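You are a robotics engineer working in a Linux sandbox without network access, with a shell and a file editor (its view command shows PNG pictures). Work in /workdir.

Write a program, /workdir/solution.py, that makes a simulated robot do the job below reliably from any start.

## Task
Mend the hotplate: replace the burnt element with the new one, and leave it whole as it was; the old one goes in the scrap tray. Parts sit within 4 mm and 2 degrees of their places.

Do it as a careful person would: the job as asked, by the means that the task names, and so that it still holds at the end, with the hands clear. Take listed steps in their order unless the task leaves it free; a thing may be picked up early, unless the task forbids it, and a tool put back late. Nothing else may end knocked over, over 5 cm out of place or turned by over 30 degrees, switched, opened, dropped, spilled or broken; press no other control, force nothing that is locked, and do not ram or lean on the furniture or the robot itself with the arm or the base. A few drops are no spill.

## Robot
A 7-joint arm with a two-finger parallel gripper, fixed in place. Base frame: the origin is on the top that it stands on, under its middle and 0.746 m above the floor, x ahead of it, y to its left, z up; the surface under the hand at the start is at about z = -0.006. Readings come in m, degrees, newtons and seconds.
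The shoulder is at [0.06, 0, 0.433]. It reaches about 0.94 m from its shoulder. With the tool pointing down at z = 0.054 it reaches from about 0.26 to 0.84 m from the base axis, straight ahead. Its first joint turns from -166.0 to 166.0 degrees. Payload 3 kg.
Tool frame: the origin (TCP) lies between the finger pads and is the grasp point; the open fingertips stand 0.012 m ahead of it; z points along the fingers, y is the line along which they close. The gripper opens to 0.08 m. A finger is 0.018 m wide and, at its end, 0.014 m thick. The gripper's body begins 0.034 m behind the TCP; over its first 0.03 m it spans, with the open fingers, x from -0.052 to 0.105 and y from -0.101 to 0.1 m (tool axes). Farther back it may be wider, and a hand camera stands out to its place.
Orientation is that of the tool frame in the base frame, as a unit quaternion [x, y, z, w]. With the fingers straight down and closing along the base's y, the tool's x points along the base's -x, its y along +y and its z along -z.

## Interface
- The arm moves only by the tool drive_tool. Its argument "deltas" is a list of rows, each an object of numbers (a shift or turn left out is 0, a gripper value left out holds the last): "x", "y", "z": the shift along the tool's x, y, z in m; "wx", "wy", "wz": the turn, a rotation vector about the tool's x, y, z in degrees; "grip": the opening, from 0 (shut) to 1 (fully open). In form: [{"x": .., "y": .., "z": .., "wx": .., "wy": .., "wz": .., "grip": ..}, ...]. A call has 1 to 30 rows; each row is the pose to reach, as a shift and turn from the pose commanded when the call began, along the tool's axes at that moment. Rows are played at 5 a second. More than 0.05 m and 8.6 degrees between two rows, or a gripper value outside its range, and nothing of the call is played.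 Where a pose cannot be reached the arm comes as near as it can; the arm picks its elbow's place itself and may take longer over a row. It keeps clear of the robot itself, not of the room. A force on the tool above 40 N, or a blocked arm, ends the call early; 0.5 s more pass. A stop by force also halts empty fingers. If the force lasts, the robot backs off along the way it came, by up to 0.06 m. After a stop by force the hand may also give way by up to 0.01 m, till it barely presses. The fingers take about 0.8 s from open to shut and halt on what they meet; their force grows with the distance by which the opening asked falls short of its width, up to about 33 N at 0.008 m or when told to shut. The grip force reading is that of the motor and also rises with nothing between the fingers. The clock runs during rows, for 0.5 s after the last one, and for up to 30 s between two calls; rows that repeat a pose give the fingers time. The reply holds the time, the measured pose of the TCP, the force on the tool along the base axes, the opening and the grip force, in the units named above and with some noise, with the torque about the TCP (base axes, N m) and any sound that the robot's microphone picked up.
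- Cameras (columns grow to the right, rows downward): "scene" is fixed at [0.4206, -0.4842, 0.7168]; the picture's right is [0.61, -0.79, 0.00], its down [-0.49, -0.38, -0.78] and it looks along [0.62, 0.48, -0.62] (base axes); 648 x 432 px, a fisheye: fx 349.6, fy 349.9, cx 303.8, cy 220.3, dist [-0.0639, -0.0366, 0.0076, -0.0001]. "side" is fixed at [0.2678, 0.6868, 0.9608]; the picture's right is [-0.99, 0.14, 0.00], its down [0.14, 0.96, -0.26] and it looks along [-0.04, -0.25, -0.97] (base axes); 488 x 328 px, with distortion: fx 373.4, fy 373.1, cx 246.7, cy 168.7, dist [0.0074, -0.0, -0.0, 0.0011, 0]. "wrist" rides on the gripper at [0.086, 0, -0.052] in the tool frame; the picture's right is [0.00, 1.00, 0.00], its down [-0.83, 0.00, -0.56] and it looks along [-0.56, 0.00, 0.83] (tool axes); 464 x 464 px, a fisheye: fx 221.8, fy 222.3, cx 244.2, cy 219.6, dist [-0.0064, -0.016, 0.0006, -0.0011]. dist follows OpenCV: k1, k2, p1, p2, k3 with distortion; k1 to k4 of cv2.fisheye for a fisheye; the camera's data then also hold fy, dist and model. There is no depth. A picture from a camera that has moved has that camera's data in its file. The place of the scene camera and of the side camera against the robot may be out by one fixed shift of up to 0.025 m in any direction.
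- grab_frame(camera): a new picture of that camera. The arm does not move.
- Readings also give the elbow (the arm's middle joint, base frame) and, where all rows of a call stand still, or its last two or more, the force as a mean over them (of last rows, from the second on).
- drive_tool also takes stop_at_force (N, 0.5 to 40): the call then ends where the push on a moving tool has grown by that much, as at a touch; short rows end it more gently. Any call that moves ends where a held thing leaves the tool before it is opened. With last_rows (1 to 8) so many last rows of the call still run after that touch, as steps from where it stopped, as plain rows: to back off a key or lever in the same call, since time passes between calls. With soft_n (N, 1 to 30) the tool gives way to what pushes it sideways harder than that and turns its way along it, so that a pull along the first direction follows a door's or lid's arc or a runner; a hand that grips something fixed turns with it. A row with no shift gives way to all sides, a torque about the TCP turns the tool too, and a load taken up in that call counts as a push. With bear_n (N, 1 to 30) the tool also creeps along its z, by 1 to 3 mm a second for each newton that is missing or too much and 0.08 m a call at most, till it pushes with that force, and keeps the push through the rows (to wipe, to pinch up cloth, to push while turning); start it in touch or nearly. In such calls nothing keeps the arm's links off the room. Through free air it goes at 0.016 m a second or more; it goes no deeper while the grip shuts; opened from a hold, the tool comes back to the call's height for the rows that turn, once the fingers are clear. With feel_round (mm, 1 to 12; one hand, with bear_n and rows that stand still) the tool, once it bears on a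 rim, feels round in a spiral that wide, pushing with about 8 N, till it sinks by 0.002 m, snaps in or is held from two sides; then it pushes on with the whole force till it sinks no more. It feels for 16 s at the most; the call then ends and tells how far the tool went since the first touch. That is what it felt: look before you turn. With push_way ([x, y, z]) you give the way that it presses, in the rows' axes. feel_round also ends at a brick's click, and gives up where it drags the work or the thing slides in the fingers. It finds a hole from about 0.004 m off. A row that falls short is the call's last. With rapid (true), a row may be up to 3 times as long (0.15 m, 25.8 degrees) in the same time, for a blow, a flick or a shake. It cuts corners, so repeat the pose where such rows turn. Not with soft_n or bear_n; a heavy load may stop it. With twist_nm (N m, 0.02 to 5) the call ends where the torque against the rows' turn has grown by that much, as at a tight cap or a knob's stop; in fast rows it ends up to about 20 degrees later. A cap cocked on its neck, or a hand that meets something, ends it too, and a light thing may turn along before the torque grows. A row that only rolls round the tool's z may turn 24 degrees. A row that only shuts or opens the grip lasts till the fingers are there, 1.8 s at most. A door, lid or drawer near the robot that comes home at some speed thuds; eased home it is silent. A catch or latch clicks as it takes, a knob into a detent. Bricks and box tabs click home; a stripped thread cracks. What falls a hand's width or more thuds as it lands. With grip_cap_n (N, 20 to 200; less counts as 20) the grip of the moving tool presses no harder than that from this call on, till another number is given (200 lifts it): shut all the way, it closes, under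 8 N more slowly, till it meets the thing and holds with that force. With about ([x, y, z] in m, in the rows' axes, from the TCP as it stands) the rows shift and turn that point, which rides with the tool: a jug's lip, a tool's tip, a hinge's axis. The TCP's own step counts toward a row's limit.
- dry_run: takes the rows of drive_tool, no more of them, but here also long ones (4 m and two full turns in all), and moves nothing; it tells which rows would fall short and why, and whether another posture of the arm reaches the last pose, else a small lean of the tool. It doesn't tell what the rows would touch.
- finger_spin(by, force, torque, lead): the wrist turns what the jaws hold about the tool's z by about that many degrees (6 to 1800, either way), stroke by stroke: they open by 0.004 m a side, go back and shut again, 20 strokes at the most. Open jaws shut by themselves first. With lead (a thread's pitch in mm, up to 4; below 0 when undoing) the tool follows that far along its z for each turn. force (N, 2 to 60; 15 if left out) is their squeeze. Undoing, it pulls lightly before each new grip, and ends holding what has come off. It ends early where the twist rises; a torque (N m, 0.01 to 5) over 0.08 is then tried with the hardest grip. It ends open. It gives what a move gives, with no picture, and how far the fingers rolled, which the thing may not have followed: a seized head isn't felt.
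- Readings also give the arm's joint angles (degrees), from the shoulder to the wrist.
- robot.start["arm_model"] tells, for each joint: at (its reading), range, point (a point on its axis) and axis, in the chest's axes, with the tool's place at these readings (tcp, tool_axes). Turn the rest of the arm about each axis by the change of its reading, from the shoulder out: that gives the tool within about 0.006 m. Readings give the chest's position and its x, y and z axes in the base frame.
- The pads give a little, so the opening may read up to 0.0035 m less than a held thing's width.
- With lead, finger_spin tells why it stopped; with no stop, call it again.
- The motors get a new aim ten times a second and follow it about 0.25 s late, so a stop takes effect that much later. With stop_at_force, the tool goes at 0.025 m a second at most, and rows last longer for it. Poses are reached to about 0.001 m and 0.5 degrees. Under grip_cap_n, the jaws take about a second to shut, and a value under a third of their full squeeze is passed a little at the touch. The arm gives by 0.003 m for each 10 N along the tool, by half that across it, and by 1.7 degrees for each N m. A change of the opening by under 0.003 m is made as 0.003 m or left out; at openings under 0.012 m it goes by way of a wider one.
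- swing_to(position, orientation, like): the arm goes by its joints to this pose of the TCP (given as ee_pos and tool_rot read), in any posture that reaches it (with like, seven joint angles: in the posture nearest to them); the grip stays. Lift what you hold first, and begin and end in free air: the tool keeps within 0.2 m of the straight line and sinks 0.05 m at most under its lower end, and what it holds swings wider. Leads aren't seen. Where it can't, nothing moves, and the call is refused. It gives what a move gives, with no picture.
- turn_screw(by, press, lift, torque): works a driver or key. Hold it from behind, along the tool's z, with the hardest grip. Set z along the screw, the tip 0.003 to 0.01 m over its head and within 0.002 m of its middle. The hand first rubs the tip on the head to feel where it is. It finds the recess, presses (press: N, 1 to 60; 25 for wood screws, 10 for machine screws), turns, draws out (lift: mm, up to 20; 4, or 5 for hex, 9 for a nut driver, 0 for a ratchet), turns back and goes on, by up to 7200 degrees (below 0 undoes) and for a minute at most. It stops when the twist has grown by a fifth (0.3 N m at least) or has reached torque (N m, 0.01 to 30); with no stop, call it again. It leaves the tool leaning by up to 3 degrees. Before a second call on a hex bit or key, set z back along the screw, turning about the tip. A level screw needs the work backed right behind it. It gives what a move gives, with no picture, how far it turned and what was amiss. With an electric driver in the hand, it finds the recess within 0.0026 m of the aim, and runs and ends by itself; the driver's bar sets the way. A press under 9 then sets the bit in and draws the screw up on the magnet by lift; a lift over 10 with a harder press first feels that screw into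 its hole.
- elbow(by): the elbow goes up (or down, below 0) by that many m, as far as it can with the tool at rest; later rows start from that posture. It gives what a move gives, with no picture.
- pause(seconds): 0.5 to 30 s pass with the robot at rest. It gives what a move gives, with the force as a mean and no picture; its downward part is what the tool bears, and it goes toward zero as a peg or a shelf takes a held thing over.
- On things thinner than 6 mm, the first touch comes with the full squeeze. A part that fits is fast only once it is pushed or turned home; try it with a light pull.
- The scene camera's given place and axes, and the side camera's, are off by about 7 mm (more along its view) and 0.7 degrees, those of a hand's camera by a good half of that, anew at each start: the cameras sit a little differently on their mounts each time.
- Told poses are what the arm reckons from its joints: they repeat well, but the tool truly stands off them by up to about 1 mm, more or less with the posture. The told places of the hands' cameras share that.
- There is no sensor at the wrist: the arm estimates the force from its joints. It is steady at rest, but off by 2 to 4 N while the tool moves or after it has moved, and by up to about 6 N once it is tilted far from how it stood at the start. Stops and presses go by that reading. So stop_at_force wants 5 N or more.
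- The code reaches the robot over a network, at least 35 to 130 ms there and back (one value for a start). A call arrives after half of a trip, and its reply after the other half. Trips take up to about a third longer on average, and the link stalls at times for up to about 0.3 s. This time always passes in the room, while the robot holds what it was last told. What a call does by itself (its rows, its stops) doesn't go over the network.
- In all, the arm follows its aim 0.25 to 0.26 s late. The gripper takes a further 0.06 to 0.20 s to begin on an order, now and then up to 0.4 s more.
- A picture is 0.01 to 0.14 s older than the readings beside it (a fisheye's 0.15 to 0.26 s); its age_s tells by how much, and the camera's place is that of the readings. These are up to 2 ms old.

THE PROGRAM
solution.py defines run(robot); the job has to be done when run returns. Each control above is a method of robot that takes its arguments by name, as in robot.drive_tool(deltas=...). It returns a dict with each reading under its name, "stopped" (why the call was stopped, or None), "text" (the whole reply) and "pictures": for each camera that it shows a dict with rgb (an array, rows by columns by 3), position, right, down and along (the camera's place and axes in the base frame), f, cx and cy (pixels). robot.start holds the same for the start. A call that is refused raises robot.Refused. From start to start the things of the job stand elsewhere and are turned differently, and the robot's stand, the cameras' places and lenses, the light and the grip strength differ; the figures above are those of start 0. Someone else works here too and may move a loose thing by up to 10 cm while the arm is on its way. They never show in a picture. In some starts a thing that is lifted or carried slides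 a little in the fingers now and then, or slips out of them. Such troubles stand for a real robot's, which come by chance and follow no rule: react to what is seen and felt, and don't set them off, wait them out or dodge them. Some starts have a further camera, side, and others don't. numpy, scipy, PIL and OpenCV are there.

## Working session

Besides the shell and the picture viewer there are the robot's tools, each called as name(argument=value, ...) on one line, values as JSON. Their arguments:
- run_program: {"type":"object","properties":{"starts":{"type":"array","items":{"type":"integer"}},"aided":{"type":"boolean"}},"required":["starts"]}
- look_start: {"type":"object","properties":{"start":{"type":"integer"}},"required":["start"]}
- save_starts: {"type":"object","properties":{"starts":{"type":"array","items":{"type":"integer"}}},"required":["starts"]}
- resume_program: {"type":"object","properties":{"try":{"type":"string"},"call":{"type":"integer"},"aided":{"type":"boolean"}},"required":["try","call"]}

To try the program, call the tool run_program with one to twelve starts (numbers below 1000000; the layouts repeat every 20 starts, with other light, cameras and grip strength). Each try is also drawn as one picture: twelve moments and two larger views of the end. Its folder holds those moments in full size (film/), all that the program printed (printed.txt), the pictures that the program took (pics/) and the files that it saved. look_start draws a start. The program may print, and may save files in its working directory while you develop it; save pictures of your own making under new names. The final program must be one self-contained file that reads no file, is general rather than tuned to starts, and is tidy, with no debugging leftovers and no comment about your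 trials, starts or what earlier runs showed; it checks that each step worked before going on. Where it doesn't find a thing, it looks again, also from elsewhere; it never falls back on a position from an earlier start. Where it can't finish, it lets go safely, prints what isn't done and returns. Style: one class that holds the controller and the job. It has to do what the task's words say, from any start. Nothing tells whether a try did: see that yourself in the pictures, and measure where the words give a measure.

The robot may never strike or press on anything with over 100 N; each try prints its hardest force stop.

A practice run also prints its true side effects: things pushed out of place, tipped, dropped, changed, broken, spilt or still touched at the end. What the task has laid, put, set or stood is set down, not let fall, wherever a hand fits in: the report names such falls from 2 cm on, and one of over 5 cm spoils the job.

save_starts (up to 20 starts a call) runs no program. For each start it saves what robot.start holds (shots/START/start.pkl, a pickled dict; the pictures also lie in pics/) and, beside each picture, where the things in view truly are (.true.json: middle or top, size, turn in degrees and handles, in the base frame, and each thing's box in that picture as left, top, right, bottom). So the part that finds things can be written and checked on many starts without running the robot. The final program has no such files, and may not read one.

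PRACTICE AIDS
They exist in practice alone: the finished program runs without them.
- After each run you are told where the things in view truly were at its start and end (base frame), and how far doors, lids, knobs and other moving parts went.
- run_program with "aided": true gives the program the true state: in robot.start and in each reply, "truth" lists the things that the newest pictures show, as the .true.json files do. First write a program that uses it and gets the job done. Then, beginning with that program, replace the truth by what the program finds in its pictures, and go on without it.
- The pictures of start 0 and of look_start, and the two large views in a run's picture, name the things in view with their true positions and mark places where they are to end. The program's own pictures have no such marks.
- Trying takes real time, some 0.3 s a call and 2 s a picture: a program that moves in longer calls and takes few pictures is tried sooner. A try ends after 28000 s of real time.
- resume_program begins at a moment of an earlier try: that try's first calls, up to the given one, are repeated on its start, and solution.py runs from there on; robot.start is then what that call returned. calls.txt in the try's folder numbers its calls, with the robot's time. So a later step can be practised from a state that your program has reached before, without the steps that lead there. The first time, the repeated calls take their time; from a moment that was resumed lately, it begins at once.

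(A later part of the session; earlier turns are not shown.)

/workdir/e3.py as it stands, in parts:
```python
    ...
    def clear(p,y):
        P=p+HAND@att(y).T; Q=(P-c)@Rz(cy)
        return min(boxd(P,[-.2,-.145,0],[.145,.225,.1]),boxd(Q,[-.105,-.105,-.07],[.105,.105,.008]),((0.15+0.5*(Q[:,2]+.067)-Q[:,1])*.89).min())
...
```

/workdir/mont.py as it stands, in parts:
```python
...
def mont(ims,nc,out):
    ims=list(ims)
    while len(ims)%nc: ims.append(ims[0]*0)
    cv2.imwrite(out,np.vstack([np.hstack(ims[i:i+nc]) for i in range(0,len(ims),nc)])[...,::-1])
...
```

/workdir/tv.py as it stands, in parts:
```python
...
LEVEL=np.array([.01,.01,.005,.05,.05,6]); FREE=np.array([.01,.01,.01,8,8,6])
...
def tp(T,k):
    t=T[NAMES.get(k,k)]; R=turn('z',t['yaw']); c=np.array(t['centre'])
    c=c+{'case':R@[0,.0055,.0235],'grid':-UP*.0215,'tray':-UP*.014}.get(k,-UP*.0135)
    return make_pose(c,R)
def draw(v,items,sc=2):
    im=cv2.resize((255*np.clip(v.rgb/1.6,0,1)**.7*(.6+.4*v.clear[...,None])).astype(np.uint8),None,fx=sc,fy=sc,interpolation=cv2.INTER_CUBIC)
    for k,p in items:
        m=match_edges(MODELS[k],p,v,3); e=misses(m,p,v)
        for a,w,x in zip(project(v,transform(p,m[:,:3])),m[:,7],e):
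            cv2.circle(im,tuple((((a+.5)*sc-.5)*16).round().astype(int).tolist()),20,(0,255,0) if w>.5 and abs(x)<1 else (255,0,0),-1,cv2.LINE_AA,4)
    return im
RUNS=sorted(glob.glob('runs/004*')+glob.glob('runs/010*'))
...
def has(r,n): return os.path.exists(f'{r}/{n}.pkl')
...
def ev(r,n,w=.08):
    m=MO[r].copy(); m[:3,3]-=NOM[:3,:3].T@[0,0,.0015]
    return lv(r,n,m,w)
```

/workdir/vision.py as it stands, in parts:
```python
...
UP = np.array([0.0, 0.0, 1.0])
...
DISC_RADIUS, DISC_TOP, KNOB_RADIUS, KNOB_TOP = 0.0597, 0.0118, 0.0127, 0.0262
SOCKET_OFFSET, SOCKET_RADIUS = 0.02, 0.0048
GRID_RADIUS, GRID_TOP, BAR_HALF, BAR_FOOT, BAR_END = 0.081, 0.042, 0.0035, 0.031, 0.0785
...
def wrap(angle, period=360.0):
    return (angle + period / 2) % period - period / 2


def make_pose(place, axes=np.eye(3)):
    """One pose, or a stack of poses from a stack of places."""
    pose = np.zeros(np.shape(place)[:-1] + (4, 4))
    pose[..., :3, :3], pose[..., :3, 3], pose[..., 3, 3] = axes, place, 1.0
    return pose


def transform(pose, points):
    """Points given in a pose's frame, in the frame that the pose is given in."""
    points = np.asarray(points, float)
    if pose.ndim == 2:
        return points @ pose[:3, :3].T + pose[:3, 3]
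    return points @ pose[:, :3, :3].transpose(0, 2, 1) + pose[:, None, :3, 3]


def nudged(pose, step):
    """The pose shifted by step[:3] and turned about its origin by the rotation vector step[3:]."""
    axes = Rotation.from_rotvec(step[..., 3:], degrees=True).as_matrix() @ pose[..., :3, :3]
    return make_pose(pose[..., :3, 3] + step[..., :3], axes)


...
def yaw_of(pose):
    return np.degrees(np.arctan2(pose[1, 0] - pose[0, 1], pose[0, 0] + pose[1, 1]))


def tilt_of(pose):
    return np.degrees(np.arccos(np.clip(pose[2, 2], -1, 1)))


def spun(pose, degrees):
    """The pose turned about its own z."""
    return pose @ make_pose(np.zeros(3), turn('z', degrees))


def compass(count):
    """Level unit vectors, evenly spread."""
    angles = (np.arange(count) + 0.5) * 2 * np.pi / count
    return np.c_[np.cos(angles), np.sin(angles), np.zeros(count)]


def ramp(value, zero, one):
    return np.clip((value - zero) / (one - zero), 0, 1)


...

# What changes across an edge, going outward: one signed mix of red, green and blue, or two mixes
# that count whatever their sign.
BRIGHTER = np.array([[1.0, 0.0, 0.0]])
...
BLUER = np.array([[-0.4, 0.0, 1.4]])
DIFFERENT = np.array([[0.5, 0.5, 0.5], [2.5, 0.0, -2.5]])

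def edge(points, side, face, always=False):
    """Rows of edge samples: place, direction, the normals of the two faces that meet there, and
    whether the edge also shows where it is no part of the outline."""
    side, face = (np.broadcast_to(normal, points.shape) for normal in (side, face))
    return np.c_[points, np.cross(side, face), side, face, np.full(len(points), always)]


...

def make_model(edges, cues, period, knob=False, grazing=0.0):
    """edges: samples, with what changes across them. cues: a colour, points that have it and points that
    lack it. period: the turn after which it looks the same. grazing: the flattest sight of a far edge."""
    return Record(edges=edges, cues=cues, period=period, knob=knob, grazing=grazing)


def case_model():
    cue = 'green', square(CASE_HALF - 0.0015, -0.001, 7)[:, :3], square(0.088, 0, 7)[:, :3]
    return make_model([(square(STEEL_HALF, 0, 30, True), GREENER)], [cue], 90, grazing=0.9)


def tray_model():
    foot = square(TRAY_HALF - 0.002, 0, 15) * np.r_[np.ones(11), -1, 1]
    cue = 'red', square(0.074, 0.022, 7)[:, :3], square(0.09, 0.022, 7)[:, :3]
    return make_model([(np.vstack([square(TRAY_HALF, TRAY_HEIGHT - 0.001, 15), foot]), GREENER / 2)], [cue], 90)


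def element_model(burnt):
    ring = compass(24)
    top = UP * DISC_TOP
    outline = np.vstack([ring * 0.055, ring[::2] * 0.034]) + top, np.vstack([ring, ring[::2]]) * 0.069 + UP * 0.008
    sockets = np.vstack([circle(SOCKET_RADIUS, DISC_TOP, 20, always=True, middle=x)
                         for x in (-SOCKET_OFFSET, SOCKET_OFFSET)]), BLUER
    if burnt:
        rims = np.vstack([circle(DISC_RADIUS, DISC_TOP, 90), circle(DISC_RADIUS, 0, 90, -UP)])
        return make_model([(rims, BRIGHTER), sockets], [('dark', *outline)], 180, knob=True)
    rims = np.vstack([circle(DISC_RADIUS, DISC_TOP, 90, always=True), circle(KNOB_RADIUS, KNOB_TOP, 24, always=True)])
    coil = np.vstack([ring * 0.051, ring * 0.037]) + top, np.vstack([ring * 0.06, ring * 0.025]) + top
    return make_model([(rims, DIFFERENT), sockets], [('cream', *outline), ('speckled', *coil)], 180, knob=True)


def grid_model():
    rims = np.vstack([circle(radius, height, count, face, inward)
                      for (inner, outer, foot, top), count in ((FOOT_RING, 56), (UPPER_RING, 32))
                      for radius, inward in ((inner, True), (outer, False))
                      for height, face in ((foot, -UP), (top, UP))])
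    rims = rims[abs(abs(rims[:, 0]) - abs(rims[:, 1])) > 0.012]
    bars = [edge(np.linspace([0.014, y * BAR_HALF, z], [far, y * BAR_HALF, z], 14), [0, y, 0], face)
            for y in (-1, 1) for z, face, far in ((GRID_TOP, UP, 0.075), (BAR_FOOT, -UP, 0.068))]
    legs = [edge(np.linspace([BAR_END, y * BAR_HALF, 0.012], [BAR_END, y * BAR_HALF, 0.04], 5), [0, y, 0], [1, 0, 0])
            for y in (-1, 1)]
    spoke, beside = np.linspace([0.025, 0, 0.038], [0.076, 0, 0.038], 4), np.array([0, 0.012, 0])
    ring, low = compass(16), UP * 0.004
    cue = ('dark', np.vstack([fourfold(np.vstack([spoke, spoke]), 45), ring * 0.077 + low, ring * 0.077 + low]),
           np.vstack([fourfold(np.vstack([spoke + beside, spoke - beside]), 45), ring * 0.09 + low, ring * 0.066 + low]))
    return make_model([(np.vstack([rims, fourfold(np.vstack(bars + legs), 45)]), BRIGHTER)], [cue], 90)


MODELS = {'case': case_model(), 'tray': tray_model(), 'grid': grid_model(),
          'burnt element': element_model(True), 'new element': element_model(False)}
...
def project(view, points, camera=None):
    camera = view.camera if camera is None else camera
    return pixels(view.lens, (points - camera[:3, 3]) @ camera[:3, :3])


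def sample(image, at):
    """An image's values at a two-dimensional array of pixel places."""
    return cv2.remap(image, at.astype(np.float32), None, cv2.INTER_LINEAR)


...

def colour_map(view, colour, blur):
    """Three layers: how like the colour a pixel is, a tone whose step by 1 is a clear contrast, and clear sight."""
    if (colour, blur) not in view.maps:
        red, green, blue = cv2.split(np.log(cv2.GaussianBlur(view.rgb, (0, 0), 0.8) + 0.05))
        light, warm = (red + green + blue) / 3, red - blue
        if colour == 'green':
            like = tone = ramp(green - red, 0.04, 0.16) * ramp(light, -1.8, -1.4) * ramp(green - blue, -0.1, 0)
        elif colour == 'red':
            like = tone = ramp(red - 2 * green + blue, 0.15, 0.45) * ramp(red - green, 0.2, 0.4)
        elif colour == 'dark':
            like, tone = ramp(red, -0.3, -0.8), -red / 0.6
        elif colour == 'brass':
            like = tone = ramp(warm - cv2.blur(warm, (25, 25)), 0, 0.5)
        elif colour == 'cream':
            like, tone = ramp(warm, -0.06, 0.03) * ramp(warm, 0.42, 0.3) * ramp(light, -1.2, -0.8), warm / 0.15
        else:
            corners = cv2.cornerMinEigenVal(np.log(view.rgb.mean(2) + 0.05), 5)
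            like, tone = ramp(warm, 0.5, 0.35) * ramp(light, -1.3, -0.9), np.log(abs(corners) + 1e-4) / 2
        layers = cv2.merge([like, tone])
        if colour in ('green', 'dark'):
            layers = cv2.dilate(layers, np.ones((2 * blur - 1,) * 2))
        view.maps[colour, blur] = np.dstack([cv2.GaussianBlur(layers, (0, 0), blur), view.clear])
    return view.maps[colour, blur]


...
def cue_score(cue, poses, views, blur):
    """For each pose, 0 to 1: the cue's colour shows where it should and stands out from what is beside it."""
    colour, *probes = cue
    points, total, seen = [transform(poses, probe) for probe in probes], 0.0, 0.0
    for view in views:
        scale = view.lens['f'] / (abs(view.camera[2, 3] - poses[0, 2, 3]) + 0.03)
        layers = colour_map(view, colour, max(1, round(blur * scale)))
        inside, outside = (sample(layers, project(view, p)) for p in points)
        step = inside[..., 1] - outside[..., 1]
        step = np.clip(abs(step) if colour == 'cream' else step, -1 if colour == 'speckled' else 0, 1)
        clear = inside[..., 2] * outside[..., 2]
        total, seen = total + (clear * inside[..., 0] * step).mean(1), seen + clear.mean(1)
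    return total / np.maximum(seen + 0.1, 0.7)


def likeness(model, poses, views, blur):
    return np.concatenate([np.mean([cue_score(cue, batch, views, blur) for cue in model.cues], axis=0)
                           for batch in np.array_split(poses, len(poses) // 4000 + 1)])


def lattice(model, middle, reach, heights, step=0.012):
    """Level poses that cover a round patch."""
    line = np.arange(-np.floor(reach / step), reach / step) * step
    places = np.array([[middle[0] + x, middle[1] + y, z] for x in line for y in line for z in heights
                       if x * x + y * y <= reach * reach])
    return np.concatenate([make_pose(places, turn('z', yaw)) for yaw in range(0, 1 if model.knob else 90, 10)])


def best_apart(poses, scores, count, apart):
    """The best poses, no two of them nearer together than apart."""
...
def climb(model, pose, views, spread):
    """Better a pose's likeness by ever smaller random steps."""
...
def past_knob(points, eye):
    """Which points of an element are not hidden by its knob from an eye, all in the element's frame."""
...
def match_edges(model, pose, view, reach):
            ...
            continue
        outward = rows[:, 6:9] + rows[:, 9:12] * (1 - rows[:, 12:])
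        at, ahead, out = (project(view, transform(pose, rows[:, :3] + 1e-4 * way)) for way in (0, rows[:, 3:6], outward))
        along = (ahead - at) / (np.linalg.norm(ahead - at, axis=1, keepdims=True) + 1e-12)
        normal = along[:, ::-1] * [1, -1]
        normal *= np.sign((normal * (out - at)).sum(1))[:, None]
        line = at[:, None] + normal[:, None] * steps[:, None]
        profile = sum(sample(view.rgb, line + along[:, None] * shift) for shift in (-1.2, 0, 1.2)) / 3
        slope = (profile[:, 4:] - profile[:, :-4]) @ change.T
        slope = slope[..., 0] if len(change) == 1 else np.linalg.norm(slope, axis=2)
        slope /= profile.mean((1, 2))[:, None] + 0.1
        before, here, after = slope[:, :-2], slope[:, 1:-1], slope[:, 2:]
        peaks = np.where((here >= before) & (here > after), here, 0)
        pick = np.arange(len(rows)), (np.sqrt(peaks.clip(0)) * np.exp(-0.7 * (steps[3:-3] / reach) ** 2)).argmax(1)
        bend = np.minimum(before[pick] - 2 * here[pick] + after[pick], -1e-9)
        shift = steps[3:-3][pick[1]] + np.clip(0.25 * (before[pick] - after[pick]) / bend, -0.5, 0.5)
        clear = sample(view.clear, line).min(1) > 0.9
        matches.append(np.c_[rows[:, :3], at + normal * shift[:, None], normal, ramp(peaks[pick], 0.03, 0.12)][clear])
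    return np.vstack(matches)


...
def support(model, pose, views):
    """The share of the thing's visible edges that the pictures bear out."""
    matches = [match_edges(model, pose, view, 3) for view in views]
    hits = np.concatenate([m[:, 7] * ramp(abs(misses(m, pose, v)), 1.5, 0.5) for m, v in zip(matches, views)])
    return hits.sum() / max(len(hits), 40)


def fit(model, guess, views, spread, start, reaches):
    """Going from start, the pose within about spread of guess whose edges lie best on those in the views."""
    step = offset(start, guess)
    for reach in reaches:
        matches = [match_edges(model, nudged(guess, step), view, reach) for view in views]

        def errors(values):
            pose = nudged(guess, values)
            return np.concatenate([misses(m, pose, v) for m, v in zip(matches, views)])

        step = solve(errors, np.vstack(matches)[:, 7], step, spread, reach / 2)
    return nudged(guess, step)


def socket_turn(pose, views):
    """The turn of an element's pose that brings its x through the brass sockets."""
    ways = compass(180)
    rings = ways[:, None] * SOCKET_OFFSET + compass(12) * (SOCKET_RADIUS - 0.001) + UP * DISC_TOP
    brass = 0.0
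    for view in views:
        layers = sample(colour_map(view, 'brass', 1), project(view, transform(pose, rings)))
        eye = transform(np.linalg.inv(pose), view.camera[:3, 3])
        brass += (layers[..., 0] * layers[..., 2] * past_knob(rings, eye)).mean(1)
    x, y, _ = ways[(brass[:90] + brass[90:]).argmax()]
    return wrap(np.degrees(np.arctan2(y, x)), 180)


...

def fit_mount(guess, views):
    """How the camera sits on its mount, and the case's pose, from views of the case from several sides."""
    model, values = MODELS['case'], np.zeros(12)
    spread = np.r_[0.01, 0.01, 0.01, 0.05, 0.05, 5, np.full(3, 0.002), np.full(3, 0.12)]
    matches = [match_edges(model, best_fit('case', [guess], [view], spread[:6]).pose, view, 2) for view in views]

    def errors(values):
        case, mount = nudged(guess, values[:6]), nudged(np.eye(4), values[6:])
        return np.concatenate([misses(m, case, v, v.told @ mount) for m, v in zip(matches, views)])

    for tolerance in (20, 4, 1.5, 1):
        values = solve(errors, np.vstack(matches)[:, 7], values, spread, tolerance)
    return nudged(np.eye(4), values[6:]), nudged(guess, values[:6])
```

View /workdir/pics/m.png

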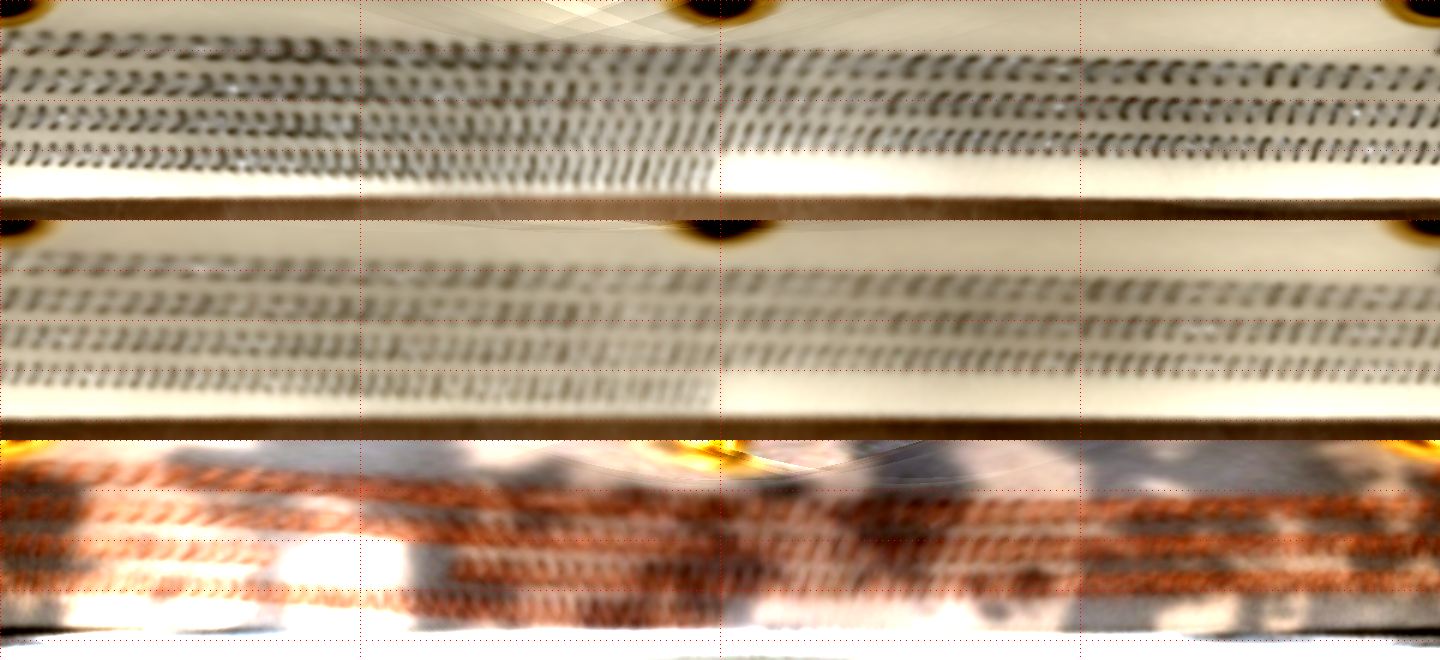

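```bash
cd /workdir && python - <<'E'
s=open('/workdir/vision.py').read()
s=s.replace("SOCKET_OFFSET, SOCKET_RADIUS = 0.02, 0.0048","SOCKET_OFFSET, SOCKET_RADIUS, COIL_START, COIL_PITCH, COIL_TURNS = 0.02, 0.0048, 0.028, 0.0076, 3.5")
s=s.replace("        clear = sample(view.clear, line).min(1) > 0.9\n","        clear = (sample(view.clear, line).min(1) > 0.9) & (profile.max((1, 2)) > 0.33)\n")
i=s.index("def socket_turn"); j=s.index("def fit_mount(")
s=s[:i]+'''def turned_to_sockets(pose, views):
    """An element's pose, turned so that its x points to the socket at which the coil begins."""
    rings = compass(180)[:, None] * SOCKET_OFFSET + compass(12) * (SOCKET_RADIUS - 0.001) + UP * DISC_TOP
    brass = 0.0
    for view in views:
        layers = sample(colour_map(view, 'brass', 1), project(view, transform(pose, rings)))
        eye = transform(np.linalg.inv(pose), view.camera[:3, 3])
        brass += (layers[..., 0] * layers[..., 2] * past_knob(rings, eye)).mean(1)
    angle = 2 * (brass[:90] + brass[90:]).argmax() + 1
    laps = np.r_[0:0.3:40j, COIL_TURNS - 0.4:COIL_TURNS:100j]
    radii = COIL_START + COIL_PITCH * laps
    ends = np.c_[radii * np.cos(2 * np.pi * laps), radii * np.sin(2 * np.pi * laps), np.full(len(laps), DISC_TOP)]
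    return min((spun(pose, angle), spun(pose, angle + 180)),
               key=lambda way: sum(sample(v.rgb, project(v, transform(way, ends))[None]).mean() for v in views))


def best_fit(kind, guesses, views, spread):
    """The best pose that the guesses lead to, and how sure it is, from 0 to 1."""
    model, random = MODELS[kind], np.random.default_rng(0)

    def attempt(guess, start):
        pose = fit(model, guess, views, spread, start)
        alike = ramp(likeness(model, pose[None], views, 0)[0], 0.05, 0.25)
        return Record(guess=guess, pose=pose, sure=support(model, pose, views) * alike)

    tries = [attempt(guess, guess) for guess in guesses]
    for _ in range(10):
        best = max(tries, key=lambda found: found.sure)
        tries.append(attempt(best.guess, nudged(best.pose, random.normal(size=6) * spread * 0.5)))
    return max(tries, key=lambda found: found.sure)


def find(kind, views, near, reach, heights, spread):
    """Seek a thing at the pose near and within reach of it."""
    model = MODELS[kind]
    poses = lattice(model, near[:3, 3], reach, heights)
    peaks = best_apart(poses, likeness(model, poses, views, 0.004), 5, 0.02)
    found = best_fit(kind, [near] + [climb(model, peak, views, spread) for peak in peaks], views, spread)
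    return best_fit(kind, [turned_to_sockets(found.pose, views)], views, spread / 2) if model.knob else found


'''+s[j:]
s=s.replace("def fit(model, guess, views, spread, start, reaches):","def fit(model, guess, views, spread, start):").replace("for reach in reaches:","for reach in (7, 5, 3, 2, 2):")
s=s.replace('''def colour_map(''','''def blank_out(view, kind, pose):
    """Mark what a held thing hides as out of sight."""
    points = np.vstack([rows[:, :3] for rows, _ in MODELS[kind].edges])
    cv2.fillConvexPoly(view.clear, cv2.convexHull(project(view, transform(pose, points)).astype(np.int32)), 0)
    view.maps.clear()


def colour_map(''')
s=s.replace("return total / np.maximum(seen + 0.1, 0.7)","return total / np.maximum(seen + 0.1, 0.5)")
open('/workdir/vision.py','w').write(s)
E
cat > t5.py <<'E'
from tv import *
import sys
G=[r for r in RUNS if r.split('_')[-1] not in('start2','start7','start10')]
FLAT=LEVEL*[1,1,.1,1,1,1]
def test(k,names,reach=.2,held=None,free=True):
    A=[];t0=time.time()
    for r in G:
        if not all(has(r,n) for n in names): continue
        vs=[ev(r,n,.025 if held else .08) for n in names]; t=tp(vs[-1].T,k); m=MODELS[k]; z0=tp(vs[-1].T,'case')[2,3]
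        if held: blank_out(vs[0],held,tp(vs[0].T,held))
        near=make_pose(t[:3,3]+[.051,.037,0])
        f=find(k,vs,near,reach,z0+np.arange(-.063,.03,.021),FREE) if k not in('case','tray') else find(k,vs,near,reach,[t[2,3]],FLAT)
        p,s=f.pose,f.sure
        e=(p-t)[:3,3]*1e3; y=wrap(yaw_of(p)-yaw_of(t),360 if k[0]=='n' else m.period)
        A.append(np.r_[e,y,tilt_of(p),s,likeness(m,p[None],vs,0)])
        if abs(e).max()>4 or abs(y)>6 or tilt_of(p)>4: print('   bad',r,A[-1])
    A=np.array(A); print(k,names,'mean',A.mean(0),'sd',A.std(0)[:4],'min',A.min(0)[5:],'t',round((time.time()-t0)/len(A),2),flush=True)
E
cat > t6.py <<'E'
from t5 import *
if sys.argv[1]=='0':
    test('case',['g0']); test('case',['n4'],held='new element'); test('case',['p2'],held='grid'); test('tray',['b3'],held='burnt element')
    test('burnt element',['b0']); test('burnt element',['t1']); test('grid',['g0']); test('grid',['c3','c4'])
else:
    test('grid',['p0']); test('grid',['p3'])
    for n in ['n0','n1','n6']: test('new element',[n])
E
export OMP_NUM_THREADS=1; python t6.py 0 > o0.txt & python t6.py 1 > o1.txt; wait; cat o0.txt o1.txt
```

```text
case ['g0'] mean [ 0.06  0.46  0.08 -0.04  0.02  0.96  0.52] sd [0.62 0.66 0.65 0.43] min [0.91 0.4 ] t 0.2
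case ['n4'] mean [ 0.    0.41  0.05 -0.13  0.02  0.95  0.48] sd [0.77 0.93 0.27 0.38] min [0.79 0.29] t 0.21
case ['p2'] mean [ 0.17  0.61  0.02 -0.08  0.03  0.95  0.58] sd [0.57 0.51 0.39 0.35] min [0.82 0.36] t 0.21
   bad runs/004_start0 [-2.9  13.77  0.29  0.22  0.03  0.32  0.39]
   bad runs/010_start30 [-46.02   8.93   0.09   0.13   0.03   0.38   0.43]
tray ['b3'] mean [-2.7   1.66  0.29 -0.07  0.04  0.7   0.72] sd [10.56  3.61  0.69  0.34] min [0.32 0.39] t 0.2
   bad runs/004_start15 [-49.15 195.4   13.31 -63.73   8.55   0.73   0.26]
   bad runs/004_start3 [154.04 -45.59  17.86  38.64   8.1    0.6    0.23]
   bad runs/010_start22 [-0.99 -0.99  4.45  0.26  5.65  0.59  0.77]
   bad runs/010_start24 [-146.89  109.52   -7.71  -54.72    7.44    0.73    0.41]
   bad runs/010_start27 [  0.3   -2.27   1.81 -10.8    2.02   0.74   0.76]
   bad runs/010_start28 [ 1.6  -0.58  0.77 -8.3   1.88  0.78  0.71]
   bad runs/010_start31 [138.23 -59.97  17.22  40.88  10.17   0.42   0.19]
burnt element ['b0'] mean [ 4.72 10.41  3.92 -4.34  2.91  0.75  0.66] sd [60.78 54.74  6.02 23.74] min [0.42 0.19] t 0.35
   bad runs/004_start0 [-4.49 -2.18 30.94  1.   22.83  0.66  0.71]
   bad runs/004_start1 [ 0.01 -0.42  1.91 -2.27  8.54  0.78  0.58]
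   bad runs/004_start15 [-0.22  0.23 -0.23 -3.18  7.07  0.83  0.61]
   bad runs/004_start3 [ 0.08  1.07  4.47 -1.12  4.76  0.91  0.67]
   bad runs/004_start9 [-135.81  -61.49   45.72    6.06    9.05    0.53    0.36]
   bad runs/010_start24 [-1.23  1.04  3.41 -0.44  4.56  0.88  0.71]
   bad runs/010_start25 [ 0.27  0.78 -1.01 -4.    5.09  0.98  0.66]
   bad runs/010_start27 [ -0.96  -3.86   3.34 -10.61   7.16   0.75   0.7 ]
   bad runs/010_start30 [0.26 0.5  1.31 0.25 5.06 0.89 0.63]
   bad runs/010_start31 [ 0.14 -0.01  0.34 -0.96  8.64  0.84  0.63]
   bad runs/010_start36 [-1.03  0.22  3.61 -0.81  5.76  0.75  0.68]
   bad runs/010_start37 [-0.23  1.1   1.93 -1.02  6.04  0.89  0.63]
   bad runs/010_start39 [-0.61  1.1   3.07 -0.59  5.16  0.81  0.72]
burnt element ['t1'] mean [-8.12 -3.36  5.45 -0.79  6.1   0.81  0.65] sd [31.   14.16 12.01  3.68] min [0.53 0.36] t 0.33
   bad runs/004_start0 [ 2.37  1.69 -4.22  2.43  9.54  0.46  0.6 ]
   bad runs/004_start1 [ 3.12  1.74 -2.46  4.1   9.43  0.46  0.61]
   bad runs/004_start14 [0.18 1.26 0.12 6.81 0.4  0.48 0.54]
   bad runs/004_start15 [ 0.97  2.23 -6.72  1.94  5.46  0.47  0.6 ]
   bad runs/004_start3 [ 0.95  1.14 -4.21  0.15  5.99  0.49  0.64]
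   bad runs/004_start9 [-2.58  0.7   5.43 -0.09  0.91  0.5   0.48]
   bad runs/010_start14 [1.71 1.75 1.96 1.55 5.97 0.49 0.52]
   bad runs/010_start22 [ 0.48  1.39 -1.42  2.3   9.5   0.51  0.57]
   bad runs/010_start24 [ 0.47  1.6  -5.02  0.62  5.96  0.5   0.69]
   bad runs/010_start25 [ 0.72 -0.14 -6.23 -2.23  5.53  0.56  0.62]
   bad runs/010_start26 [ 1.06  3.72 -4.89  3.2   7.35  0.46  0.61]
   bad runs/010_start27 [ 4.99 -1.76  0.28 -0.05  9.51  0.48  0.47]
   bad runs/010_start28 [-12.63  26.59 -23.49  -3.33   7.04   0.49   0.5 ]
   bad runs/010_start30 [ 1.9  -0.55 -4.04  1.93  8.02  0.5   0.64]
   bad runs/010_start31 [ 1.58  0.71 -4.03  0.86  6.65  0.51  0.62]
   bad runs/010_start36 [  6.72  25.39 -18.87  -3.28   7.42   0.49   0.52]
   bad runs/010_start37 [ 1.61  1.84 -4.45  4.11  9.55  0.46  0.56]
   bad runs/010_start39 [ 0.61  1.25 -4.03  0.16  6.48  0.5   0.62]
grid ['g0'] mean [ 0.89  3.66 -4.39  1.1   6.4   0.49  0.57] sd [3.7  7.76 6.6  2.48] min [0.46 0.44] t 0.65
   bad runs/004_start15 [-1.66 -2.86  0.93 -0.73  5.39  0.42  0.53]
   bad runs/010_start14 [  0.39   6.84 -10.28  -3.38   6.79   0.46   0.58]
   bad runs/010_start27 [ 1.59 -2.16  4.61 -0.32  0.49  0.48  0.5 ]
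grid ['c3', 'c4'] mean [-0.66  0.71  0.37 -0.73  1.38  0.54  0.53] sd [1.22 2.01 2.78 0.97] min [0.42 0.49] t 1.05
grid ['p0'] mean [ 0.54  0.6   0.15 -0.07  0.2   0.84  0.65] sd [0.64 0.88 0.66 0.25] min [0.8 0.6] t 0.64
   bad runs/004_start0 [  9.24  87.72 -62.33   2.56   3.55   0.37   0.46]
   bad runs/004_start15 [ -8.91  30.27 -29.07  -4.36   7.21   0.38   0.42]
grid ['p3'] mean [ 0.61  9.22 -6.19 -0.17  1.01  0.68  0.62] sd [ 3.52 23.05 17.32  1.36] min [0.37 0.42] t 0.63
   bad runs/004_start13 [   0.03   -0.47   -0.72 -177.55    1.28    0.86    0.6 ]
   bad runs/004_start14 [  1.15  -0.19   0.16 179.08   0.58   0.88   0.75]
   bad runs/004_start9 [   0.42   -0.4     0.57 -175.64    0.4     0.91    0.72]
   bad runs/010_start22 [   0.82    1.18   -0.27 -178.69    0.32    0.92    0.77]
   bad runs/010_start24 [   0.4    -0.14   -0.4  -178.09    0.3     0.93    0.82]
new element ['n0'] mean [  0.63   0.42  -0.08 -29.76   0.4    0.94   0.72] sd [ 0.59  0.88  0.76 88.87] min [0.86 0.6 ] t 0.47
   bad runs/004_start14 [   0.46    0.42   -1.85 -179.58    0.36    0.96    0.79]
   bad runs/010_start22 [   0.79    1.13   -0.38 -178.07    0.27    0.95    0.82]
   bad runs/010_start24 [   0.49   -0.42   -0.5  -178.79    0.22    0.93    0.83]
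   bad runs/010_start26 [   1.99    0.2    -0.55 -179.75    0.34    0.93    0.81]
new element ['n1'] mean [  0.67   0.46  -0.26 -39.66   0.32   0.93   0.78] sd [ 0.66  0.93  0.82 74.51] min [0.83 0.68] t 0.56
   bad runs/010_start24 [  0.04   1.93  -0.64 179.69   0.26   0.93   0.64]
   bad runs/010_start26 [  -1.01   -0.34   -0.22 -179.52    0.82    0.94    0.62]
   bad runs/010_start37 [4.98 2.36 1.51 5.45 3.98 0.55 0.38]
new element ['n6'] mean [0.57 0.58 0.02 0.31 0.91 0.89 0.59] sd [ 1.48  0.9   0.77 63.51] min [0.55 0.38] t 0.5
```

```bash
cd /workdir && cat > t2.py <<'E'
from tv import *; from mont import mont
import sys
ims=[]
for a in sys.argv[1:]:
    r,n,k=a.split(':'); r='runs/'+r.replace('_','_start'); k=[x for x in MODELS if x[0]==k][0]
    v=ev(r,n); t=tp(v.T,k); f=best_fit(k,[t],[v],LEVEL*.1); print(f.sure,(f.pose-t)[:3,3]*1e3)
    ims.append(draw(v,[(k,f.pose)],3)[330:970,412:1052])
mont(ims,3,'pics/m.png')
E
python t2.py 004_3:g0:g 010_22:p3:g 010_22:p1:g 004_13:b0:b 004_0:t1:b 010_31:t1:b
```

```text
0.49557986688439454 [0.54 1.19 0.31]
0.7805149830440706 [0.16 1.59 0.31]
0.8545454955975184 [0.72 1.17 0.27]
0.5306652591545779 [ 0.01 -2.13  0.05]
0.7690925258026934 [-0.38  0.94  0.07]
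0.549308728100444 [ 0.54  0.74 -0.08]
```

View /workdir/pics/m.png

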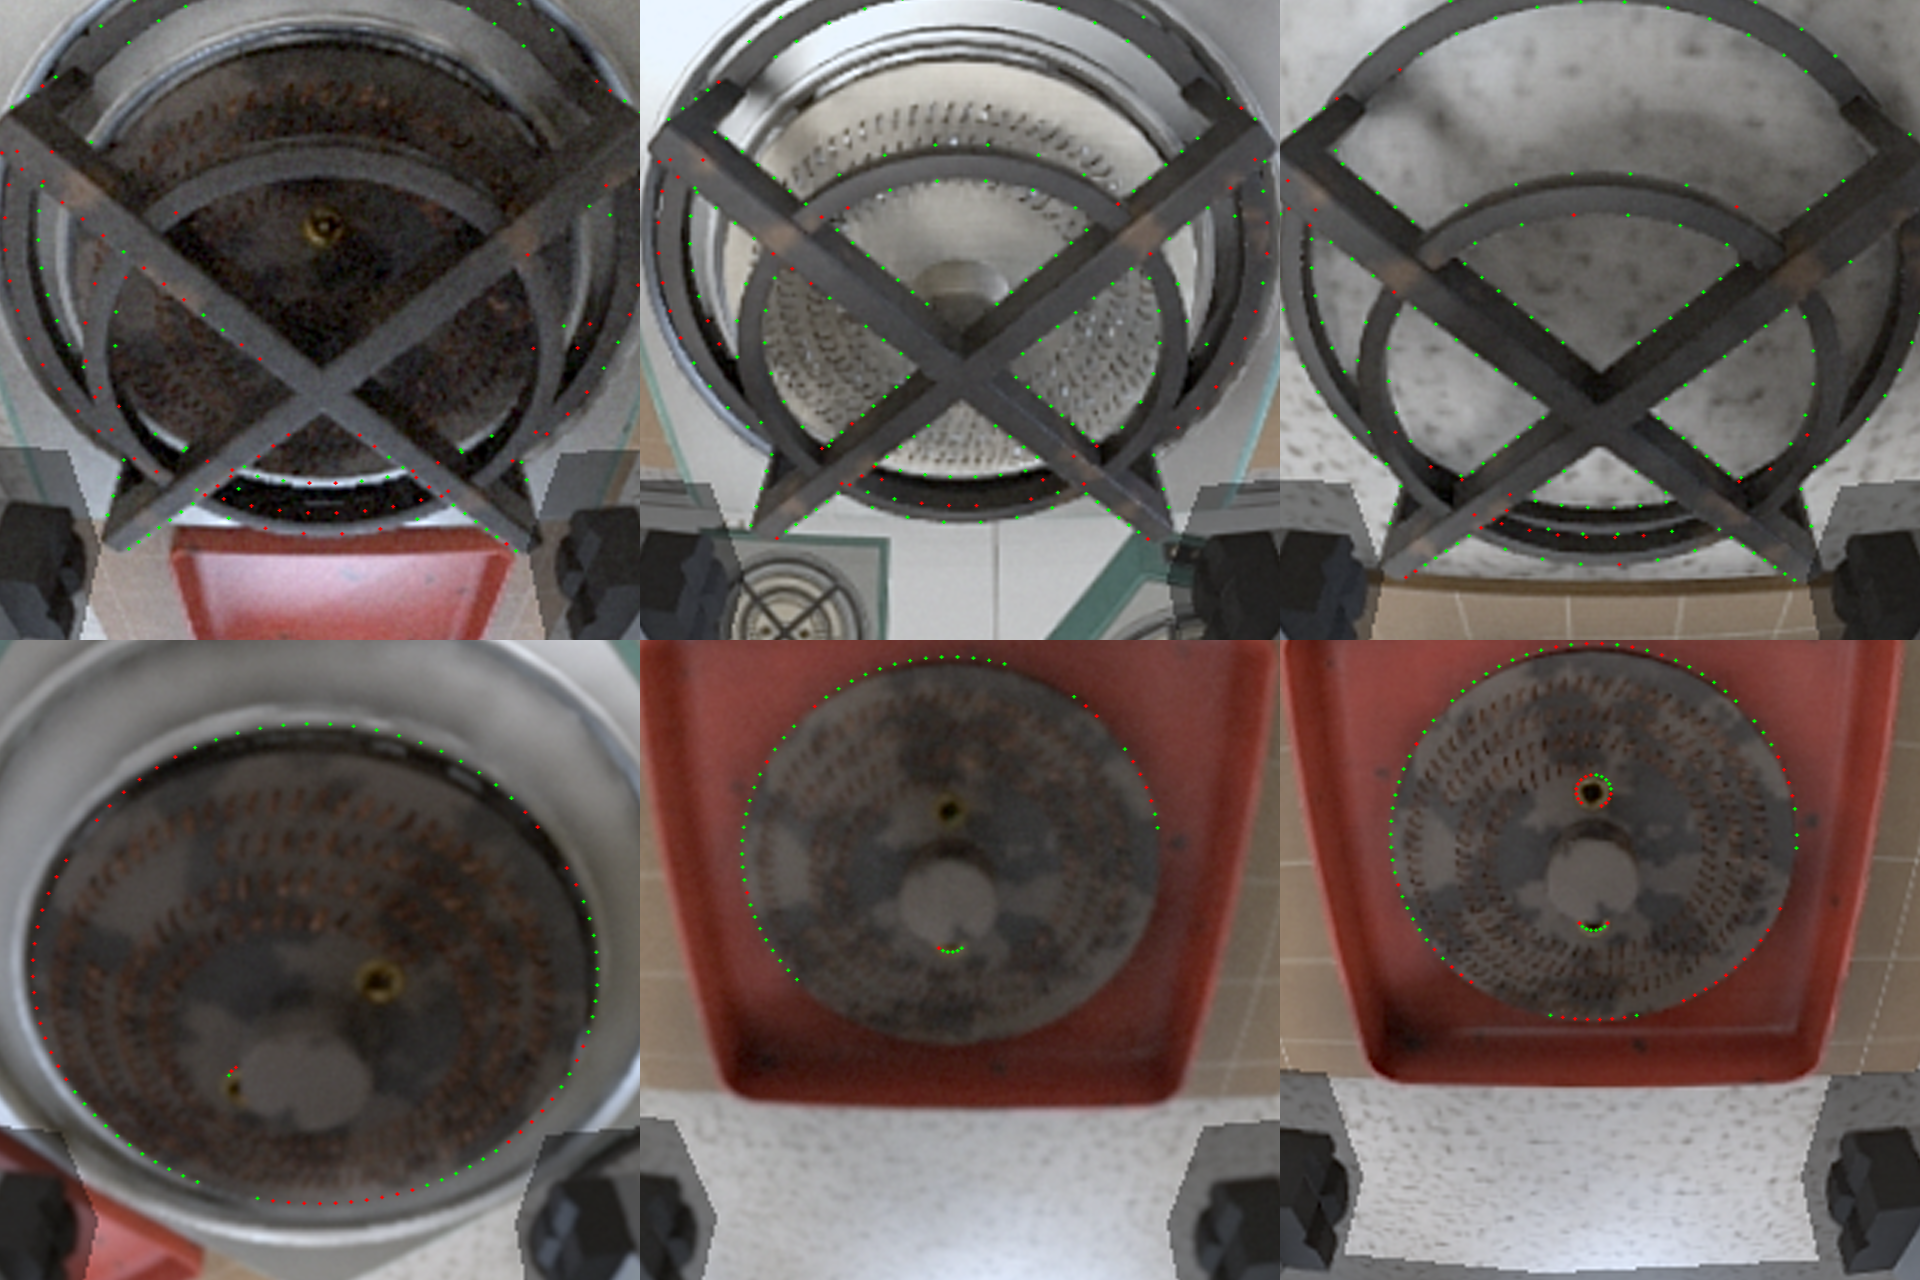

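```bash
cd /workdir && python - <<'E'
s=open('/workdir/vision.py').read()
i=s.index("# What changes across"); j=s.index("def edge(")
s=s[:i]+'''# What changes across an edge: mixes of red, green and blue, one of which grows on the way outward.
GREENER = np.array([[-1.5, 3.0, -1.5]])
OFF_IRON = np.array([[1.0, 0.0, 0.0], [0.0, -0.2, -0.2]])
OFF_SOOT = np.array([[1.0, 0.0, 0.0], [2.0, -2.0, 0.0]])
OFF_CREAM = np.array([[0.5, 0.5, 0.5], [-0.5, -0.5, -0.5], [2.5, 0.0, -2.5], [-2.5, 0.0, 2.5]])
BRASS_TO_CREAM = np.array([[-0.4, 0.0, 1.4]])
BRASS_TO_SOOT = np.array([[-1.0, -0.5, 1.5]])


'''+s[j:]
s=s.replace("for x in (-SOCKET_OFFSET, SOCKET_OFFSET)]), BLUER","for x in (-SOCKET_OFFSET, SOCKET_OFFSET)])")
s=s.replace("make_model([(rims, BRIGHTER), sockets], [('dark', *outline)], 180, knob=True)","make_model([(rims, OFF_SOOT), (sockets, BRASS_TO_SOOT)], [('dark', *outline)], 0.6, knob=True)")
s=s.replace("make_model([(rims, DIFFERENT), sockets], [('cream', *outline), ('speckled', *coil)], 180, knob=True)","make_model([(rims, OFF_CREAM), (sockets, BRASS_TO_CREAM)], [('cream', *outline), ('speckled', *coil)],\n                      0.4, knob=True)")
s=s.replace("BRIGHTER)], [cue], 90)","OFF_IRON)], [cue], 0.4)").replace("[cue], 90, grazing","[cue], 0.25, grazing").replace("GREENER / 2)], [cue], 90)","GREENER / 2)], [cue], 0.5)")
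s=s.replace("def make_model(edges, cues, period,","def make_model(edges, cues, enough,").replace("period: the turn after which it looks the same.","enough: the likeness that leaves no doubt.").replace("period=period","enough=enough")
s=s.replace("ramp(likeness(model, pose[None], views, 0)[0], 0.05, 0.25)","ramp(likeness(model, pose[None], views, 0)[0], model.enough / 4, model.enough)")
s=s.replace("""        slope = (profile[:, 4:] - profile[:, :-4]) @ change.T
        slope = slope[..., 0] if len(change) == 1 else np.linalg.norm(slope, axis=2)
        slope /= profile.mean((1, 2))[:, None] + 0.1
""","""        slope = ((profile[:, 4:] - profile[:, :-4]) @ change.T).max(2) / (profile.mean((1, 2))[:, None] + 0.1)
""")
s=s.replace("(sample(view.clear, line).min(1) > 0.9) & (profile.max((1, 2)) > 0.33)","sample(view.clear, line).min(1) > 0.9")
s=s.replace("laps = np.r_[0:0.3:40j, COIL_TURNS - 0.4:COIL_TURNS:100j]","laps = COIL_TURNS - np.arange(600) / 200").replace("ends = np.c_","coil = np.c_").replace("transform(way, ends)","transform(way, coil)")
open('/workdir/vision.py','w').write(s)
E
sed -i "s/360 if k\[0\]=='n' else m.period/{'n':360,'b':180}.get(k[0],90)/" t5.py
export OMP_NUM_THREADS=1; python t6.py 0 > o0.txt & python t6.py 1 > o1.txt; wait; cat o0.txt o1.txt
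```

```text
case ['g0'] mean [ 0.06  0.46  0.08 -0.04  0.02  0.96  0.52] sd [0.62 0.66 0.65 0.43] min [0.91 0.4 ] t 0.21
case ['n4'] mean [ 0.    0.41  0.05 -0.13  0.02  0.95  0.48] sd [0.77 0.93 0.27 0.38] min [0.79 0.29] t 0.22
case ['p2'] mean [ 0.17  0.61  0.02 -0.08  0.03  0.95  0.58] sd [0.57 0.51 0.39 0.35] min [0.82 0.36] t 0.21
   bad runs/004_start0 [-3.08 11.47  0.28  0.06  0.04  0.29  0.76]
   bad runs/010_start39 [ 5.24  8.32  0.34 -0.19  0.03  0.47  0.82]
tray ['b3'] mean [ 0.21  1.54  0.3  -0.07  0.04  0.72  0.77] sd [1.69 3.09 0.69 0.34] min [0.29 0.64] t 0.2
   bad runs/004_start15 [ 1.45  1.9   5.61 -0.46 11.7   0.55  0.56]
   bad runs/004_start3 [ -1.63  -0.75   7.58 -12.58  13.16   0.56   0.64]
   bad runs/004_start9 [-0.08  1.14  8.05 -8.47 11.31  0.6   0.63]
   bad runs/010_start22 [-0.62  1.88  3.16 -9.75  8.65  0.59  0.83]
   bad runs/010_start24 [ 1.52  1.35  4.67  0.2  10.24  0.6   0.65]
   bad runs/010_start26 [-0.59  0.25  7.5   9.56 12.18  0.58  0.66]
   bad runs/010_start27 [  1.5   -1.39   2.34 -13.39  11.54   0.58   0.83]
   bad runs/010_start30 [ 4.86  5.98  2.05 21.7  16.64  0.61  0.73]
   bad runs/010_start31 [-0.48 -0.48  7.31 -2.86 10.82  0.61  0.65]
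   bad runs/010_start37 [ 1.84  5.83  3.01 22.78 18.42  0.61  0.78]
burnt element ['b0'] mean [ 0.39  0.34  3.78 -0.52  7.96  0.69  0.73] sd [1.63 2.41 2.35 9.63] min [0.55 0.56] t 0.37
   bad runs/004_start0 [-5.23 -1.35 31.09  1.85 19.69  0.5   0.71]
   bad runs/004_start9 [-134.72  -61.62   46.78    6.18   10.82    0.25    0.39]
burnt element ['t1'] mean [-7.28 -2.65  3.92  0.23  2.01  0.86  0.66] sd [30.96 14.34 12.67  1.64] min [0.25 0.39] t 0.35
   bad runs/004_start0 [ 2.04  1.98 -4.13  0.55  7.83  0.42  0.61]
   bad runs/004_start1 [ 32.23   2.7  -21.19   1.04   9.17   0.41   0.51]
   bad runs/004_start14 [-0.14  1.28  0.57 11.83  0.12  0.43  0.56]
   bad runs/004_start15 [ 1.    2.42 -5.37  0.45  6.35  0.43  0.62]
   bad runs/004_start3 [ 1.2   0.26 -4.09 -3.67  8.67  0.53  0.56]
   bad runs/004_start9 [ 1.53 -0.62  3.02  1.66  4.59  0.45  0.51]
   bad runs/010_start14 [-110.8   -66.87    6.05   41.21   13.23    0.43    0.4 ]
   bad runs/010_start22 [ 8.5   5.11 -8.62 -0.97  3.54  0.44  0.4 ]
   bad runs/010_start24 [  8.22  24.24 -18.12  -3.35   8.23   0.45   0.52]
   bad runs/010_start25 [ 0.59  0.85 -4.66 -2.94  5.84  0.5   0.63]
   bad runs/010_start26 [  8.34   6.48 -10.39   1.59   9.59   0.46   0.43]
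   bad runs/010_start27 [ 0.28  1.72  0.88 13.35  0.34  0.39  0.56]
   bad runs/010_start28 [-12.43  26.   -22.84  -3.86   7.71   0.49   0.49]
   bad runs/010_start30 [ 2.35 -2.05 -5.29  2.34  9.36  0.43  0.6 ]
   bad runs/010_start31 [  9.03  21.99 -17.4   -3.36   8.5    0.5    0.5 ]
   bad runs/010_start36 [  6.56  24.76 -18.19  -3.92   8.29   0.49   0.5 ]
   bad runs/010_start37 [ 1.38  0.65 -5.47  4.88 11.11  0.44  0.59]
   bad runs/010_start39 [  2.65  23.99 -16.84  -3.8    8.54   0.46   0.5 ]
grid ['g0'] mean [-2.04  3.99 -8.05  2.8   6.91  0.46  0.52] sd [26.9  19.47  8.45 10.24] min [0.39 0.4 ] t 0.68
   bad runs/004_start14 [ 2.01  2.15 -1.34  1.69  4.73  0.43  0.58]
   bad runs/004_start9 [ 1.76  3.04 -1.23  1.45  4.26  0.47  0.56]
   bad runs/010_start14 [ 2.06  3.25 -2.43  1.    4.11  0.45  0.6 ]
   bad runs/010_start22 [ 0.18 -1.61 -2.94 -1.7   5.18  0.48  0.65]
grid ['c3', 'c4'] mean [-0.16  0.8   0.54 -0.07  1.15  0.56  0.54] sd [1.15 1.14 1.44 0.75] min [0.43 0.48] t 1.09
grid ['p0'] mean [ 0.53  0.6   0.2  -0.06  0.2   0.85  0.65] sd [0.64 0.88 0.65 0.24] min [0.81 0.6 ] t 0.7
   bad runs/004_start0 [  9.49  80.41 -52.11  12.75  16.69   0.37   0.44]
   bad runs/004_start14 [ 0.89  0.94 -5.25  0.27  6.33  0.46  0.68]
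   bad runs/004_start15 [ 25.16  31.01 -29.45   1.29   1.4    0.42   0.51]
   bad runs/010_start22 [0.55 1.79 1.59 2.86 5.27 0.46 0.59]
grid ['p3'] mean [ 3.16  8.77 -5.79  1.13  2.35  0.64  0.62] sd [ 6.54 21.32 15.    3.33] min [0.37 0.44] t 0.66
new element ['n0'] mean [ 0.63  0.42 -0.1   0.3   0.39  0.94  0.72] sd [0.59 0.88 0.76 1.42] min [0.86 0.6 ] t 0.48
new element ['n1'] mean [ 0.67  0.47 -0.26  0.32  0.33  0.93  0.78] sd [0.66 0.92 0.82 0.64] min [0.83 0.68] t 0.56
   bad runs/010_start37 [ 5.47  0.14 -1.72  3.91  5.94  0.54  0.45]
new element ['n6'] mean [ 0.6   0.44 -0.18  0.22  1.02  0.89  0.6 ] sd [1.58 0.78 0.77 1.04] min [0.54 0.45] t 0.5
```

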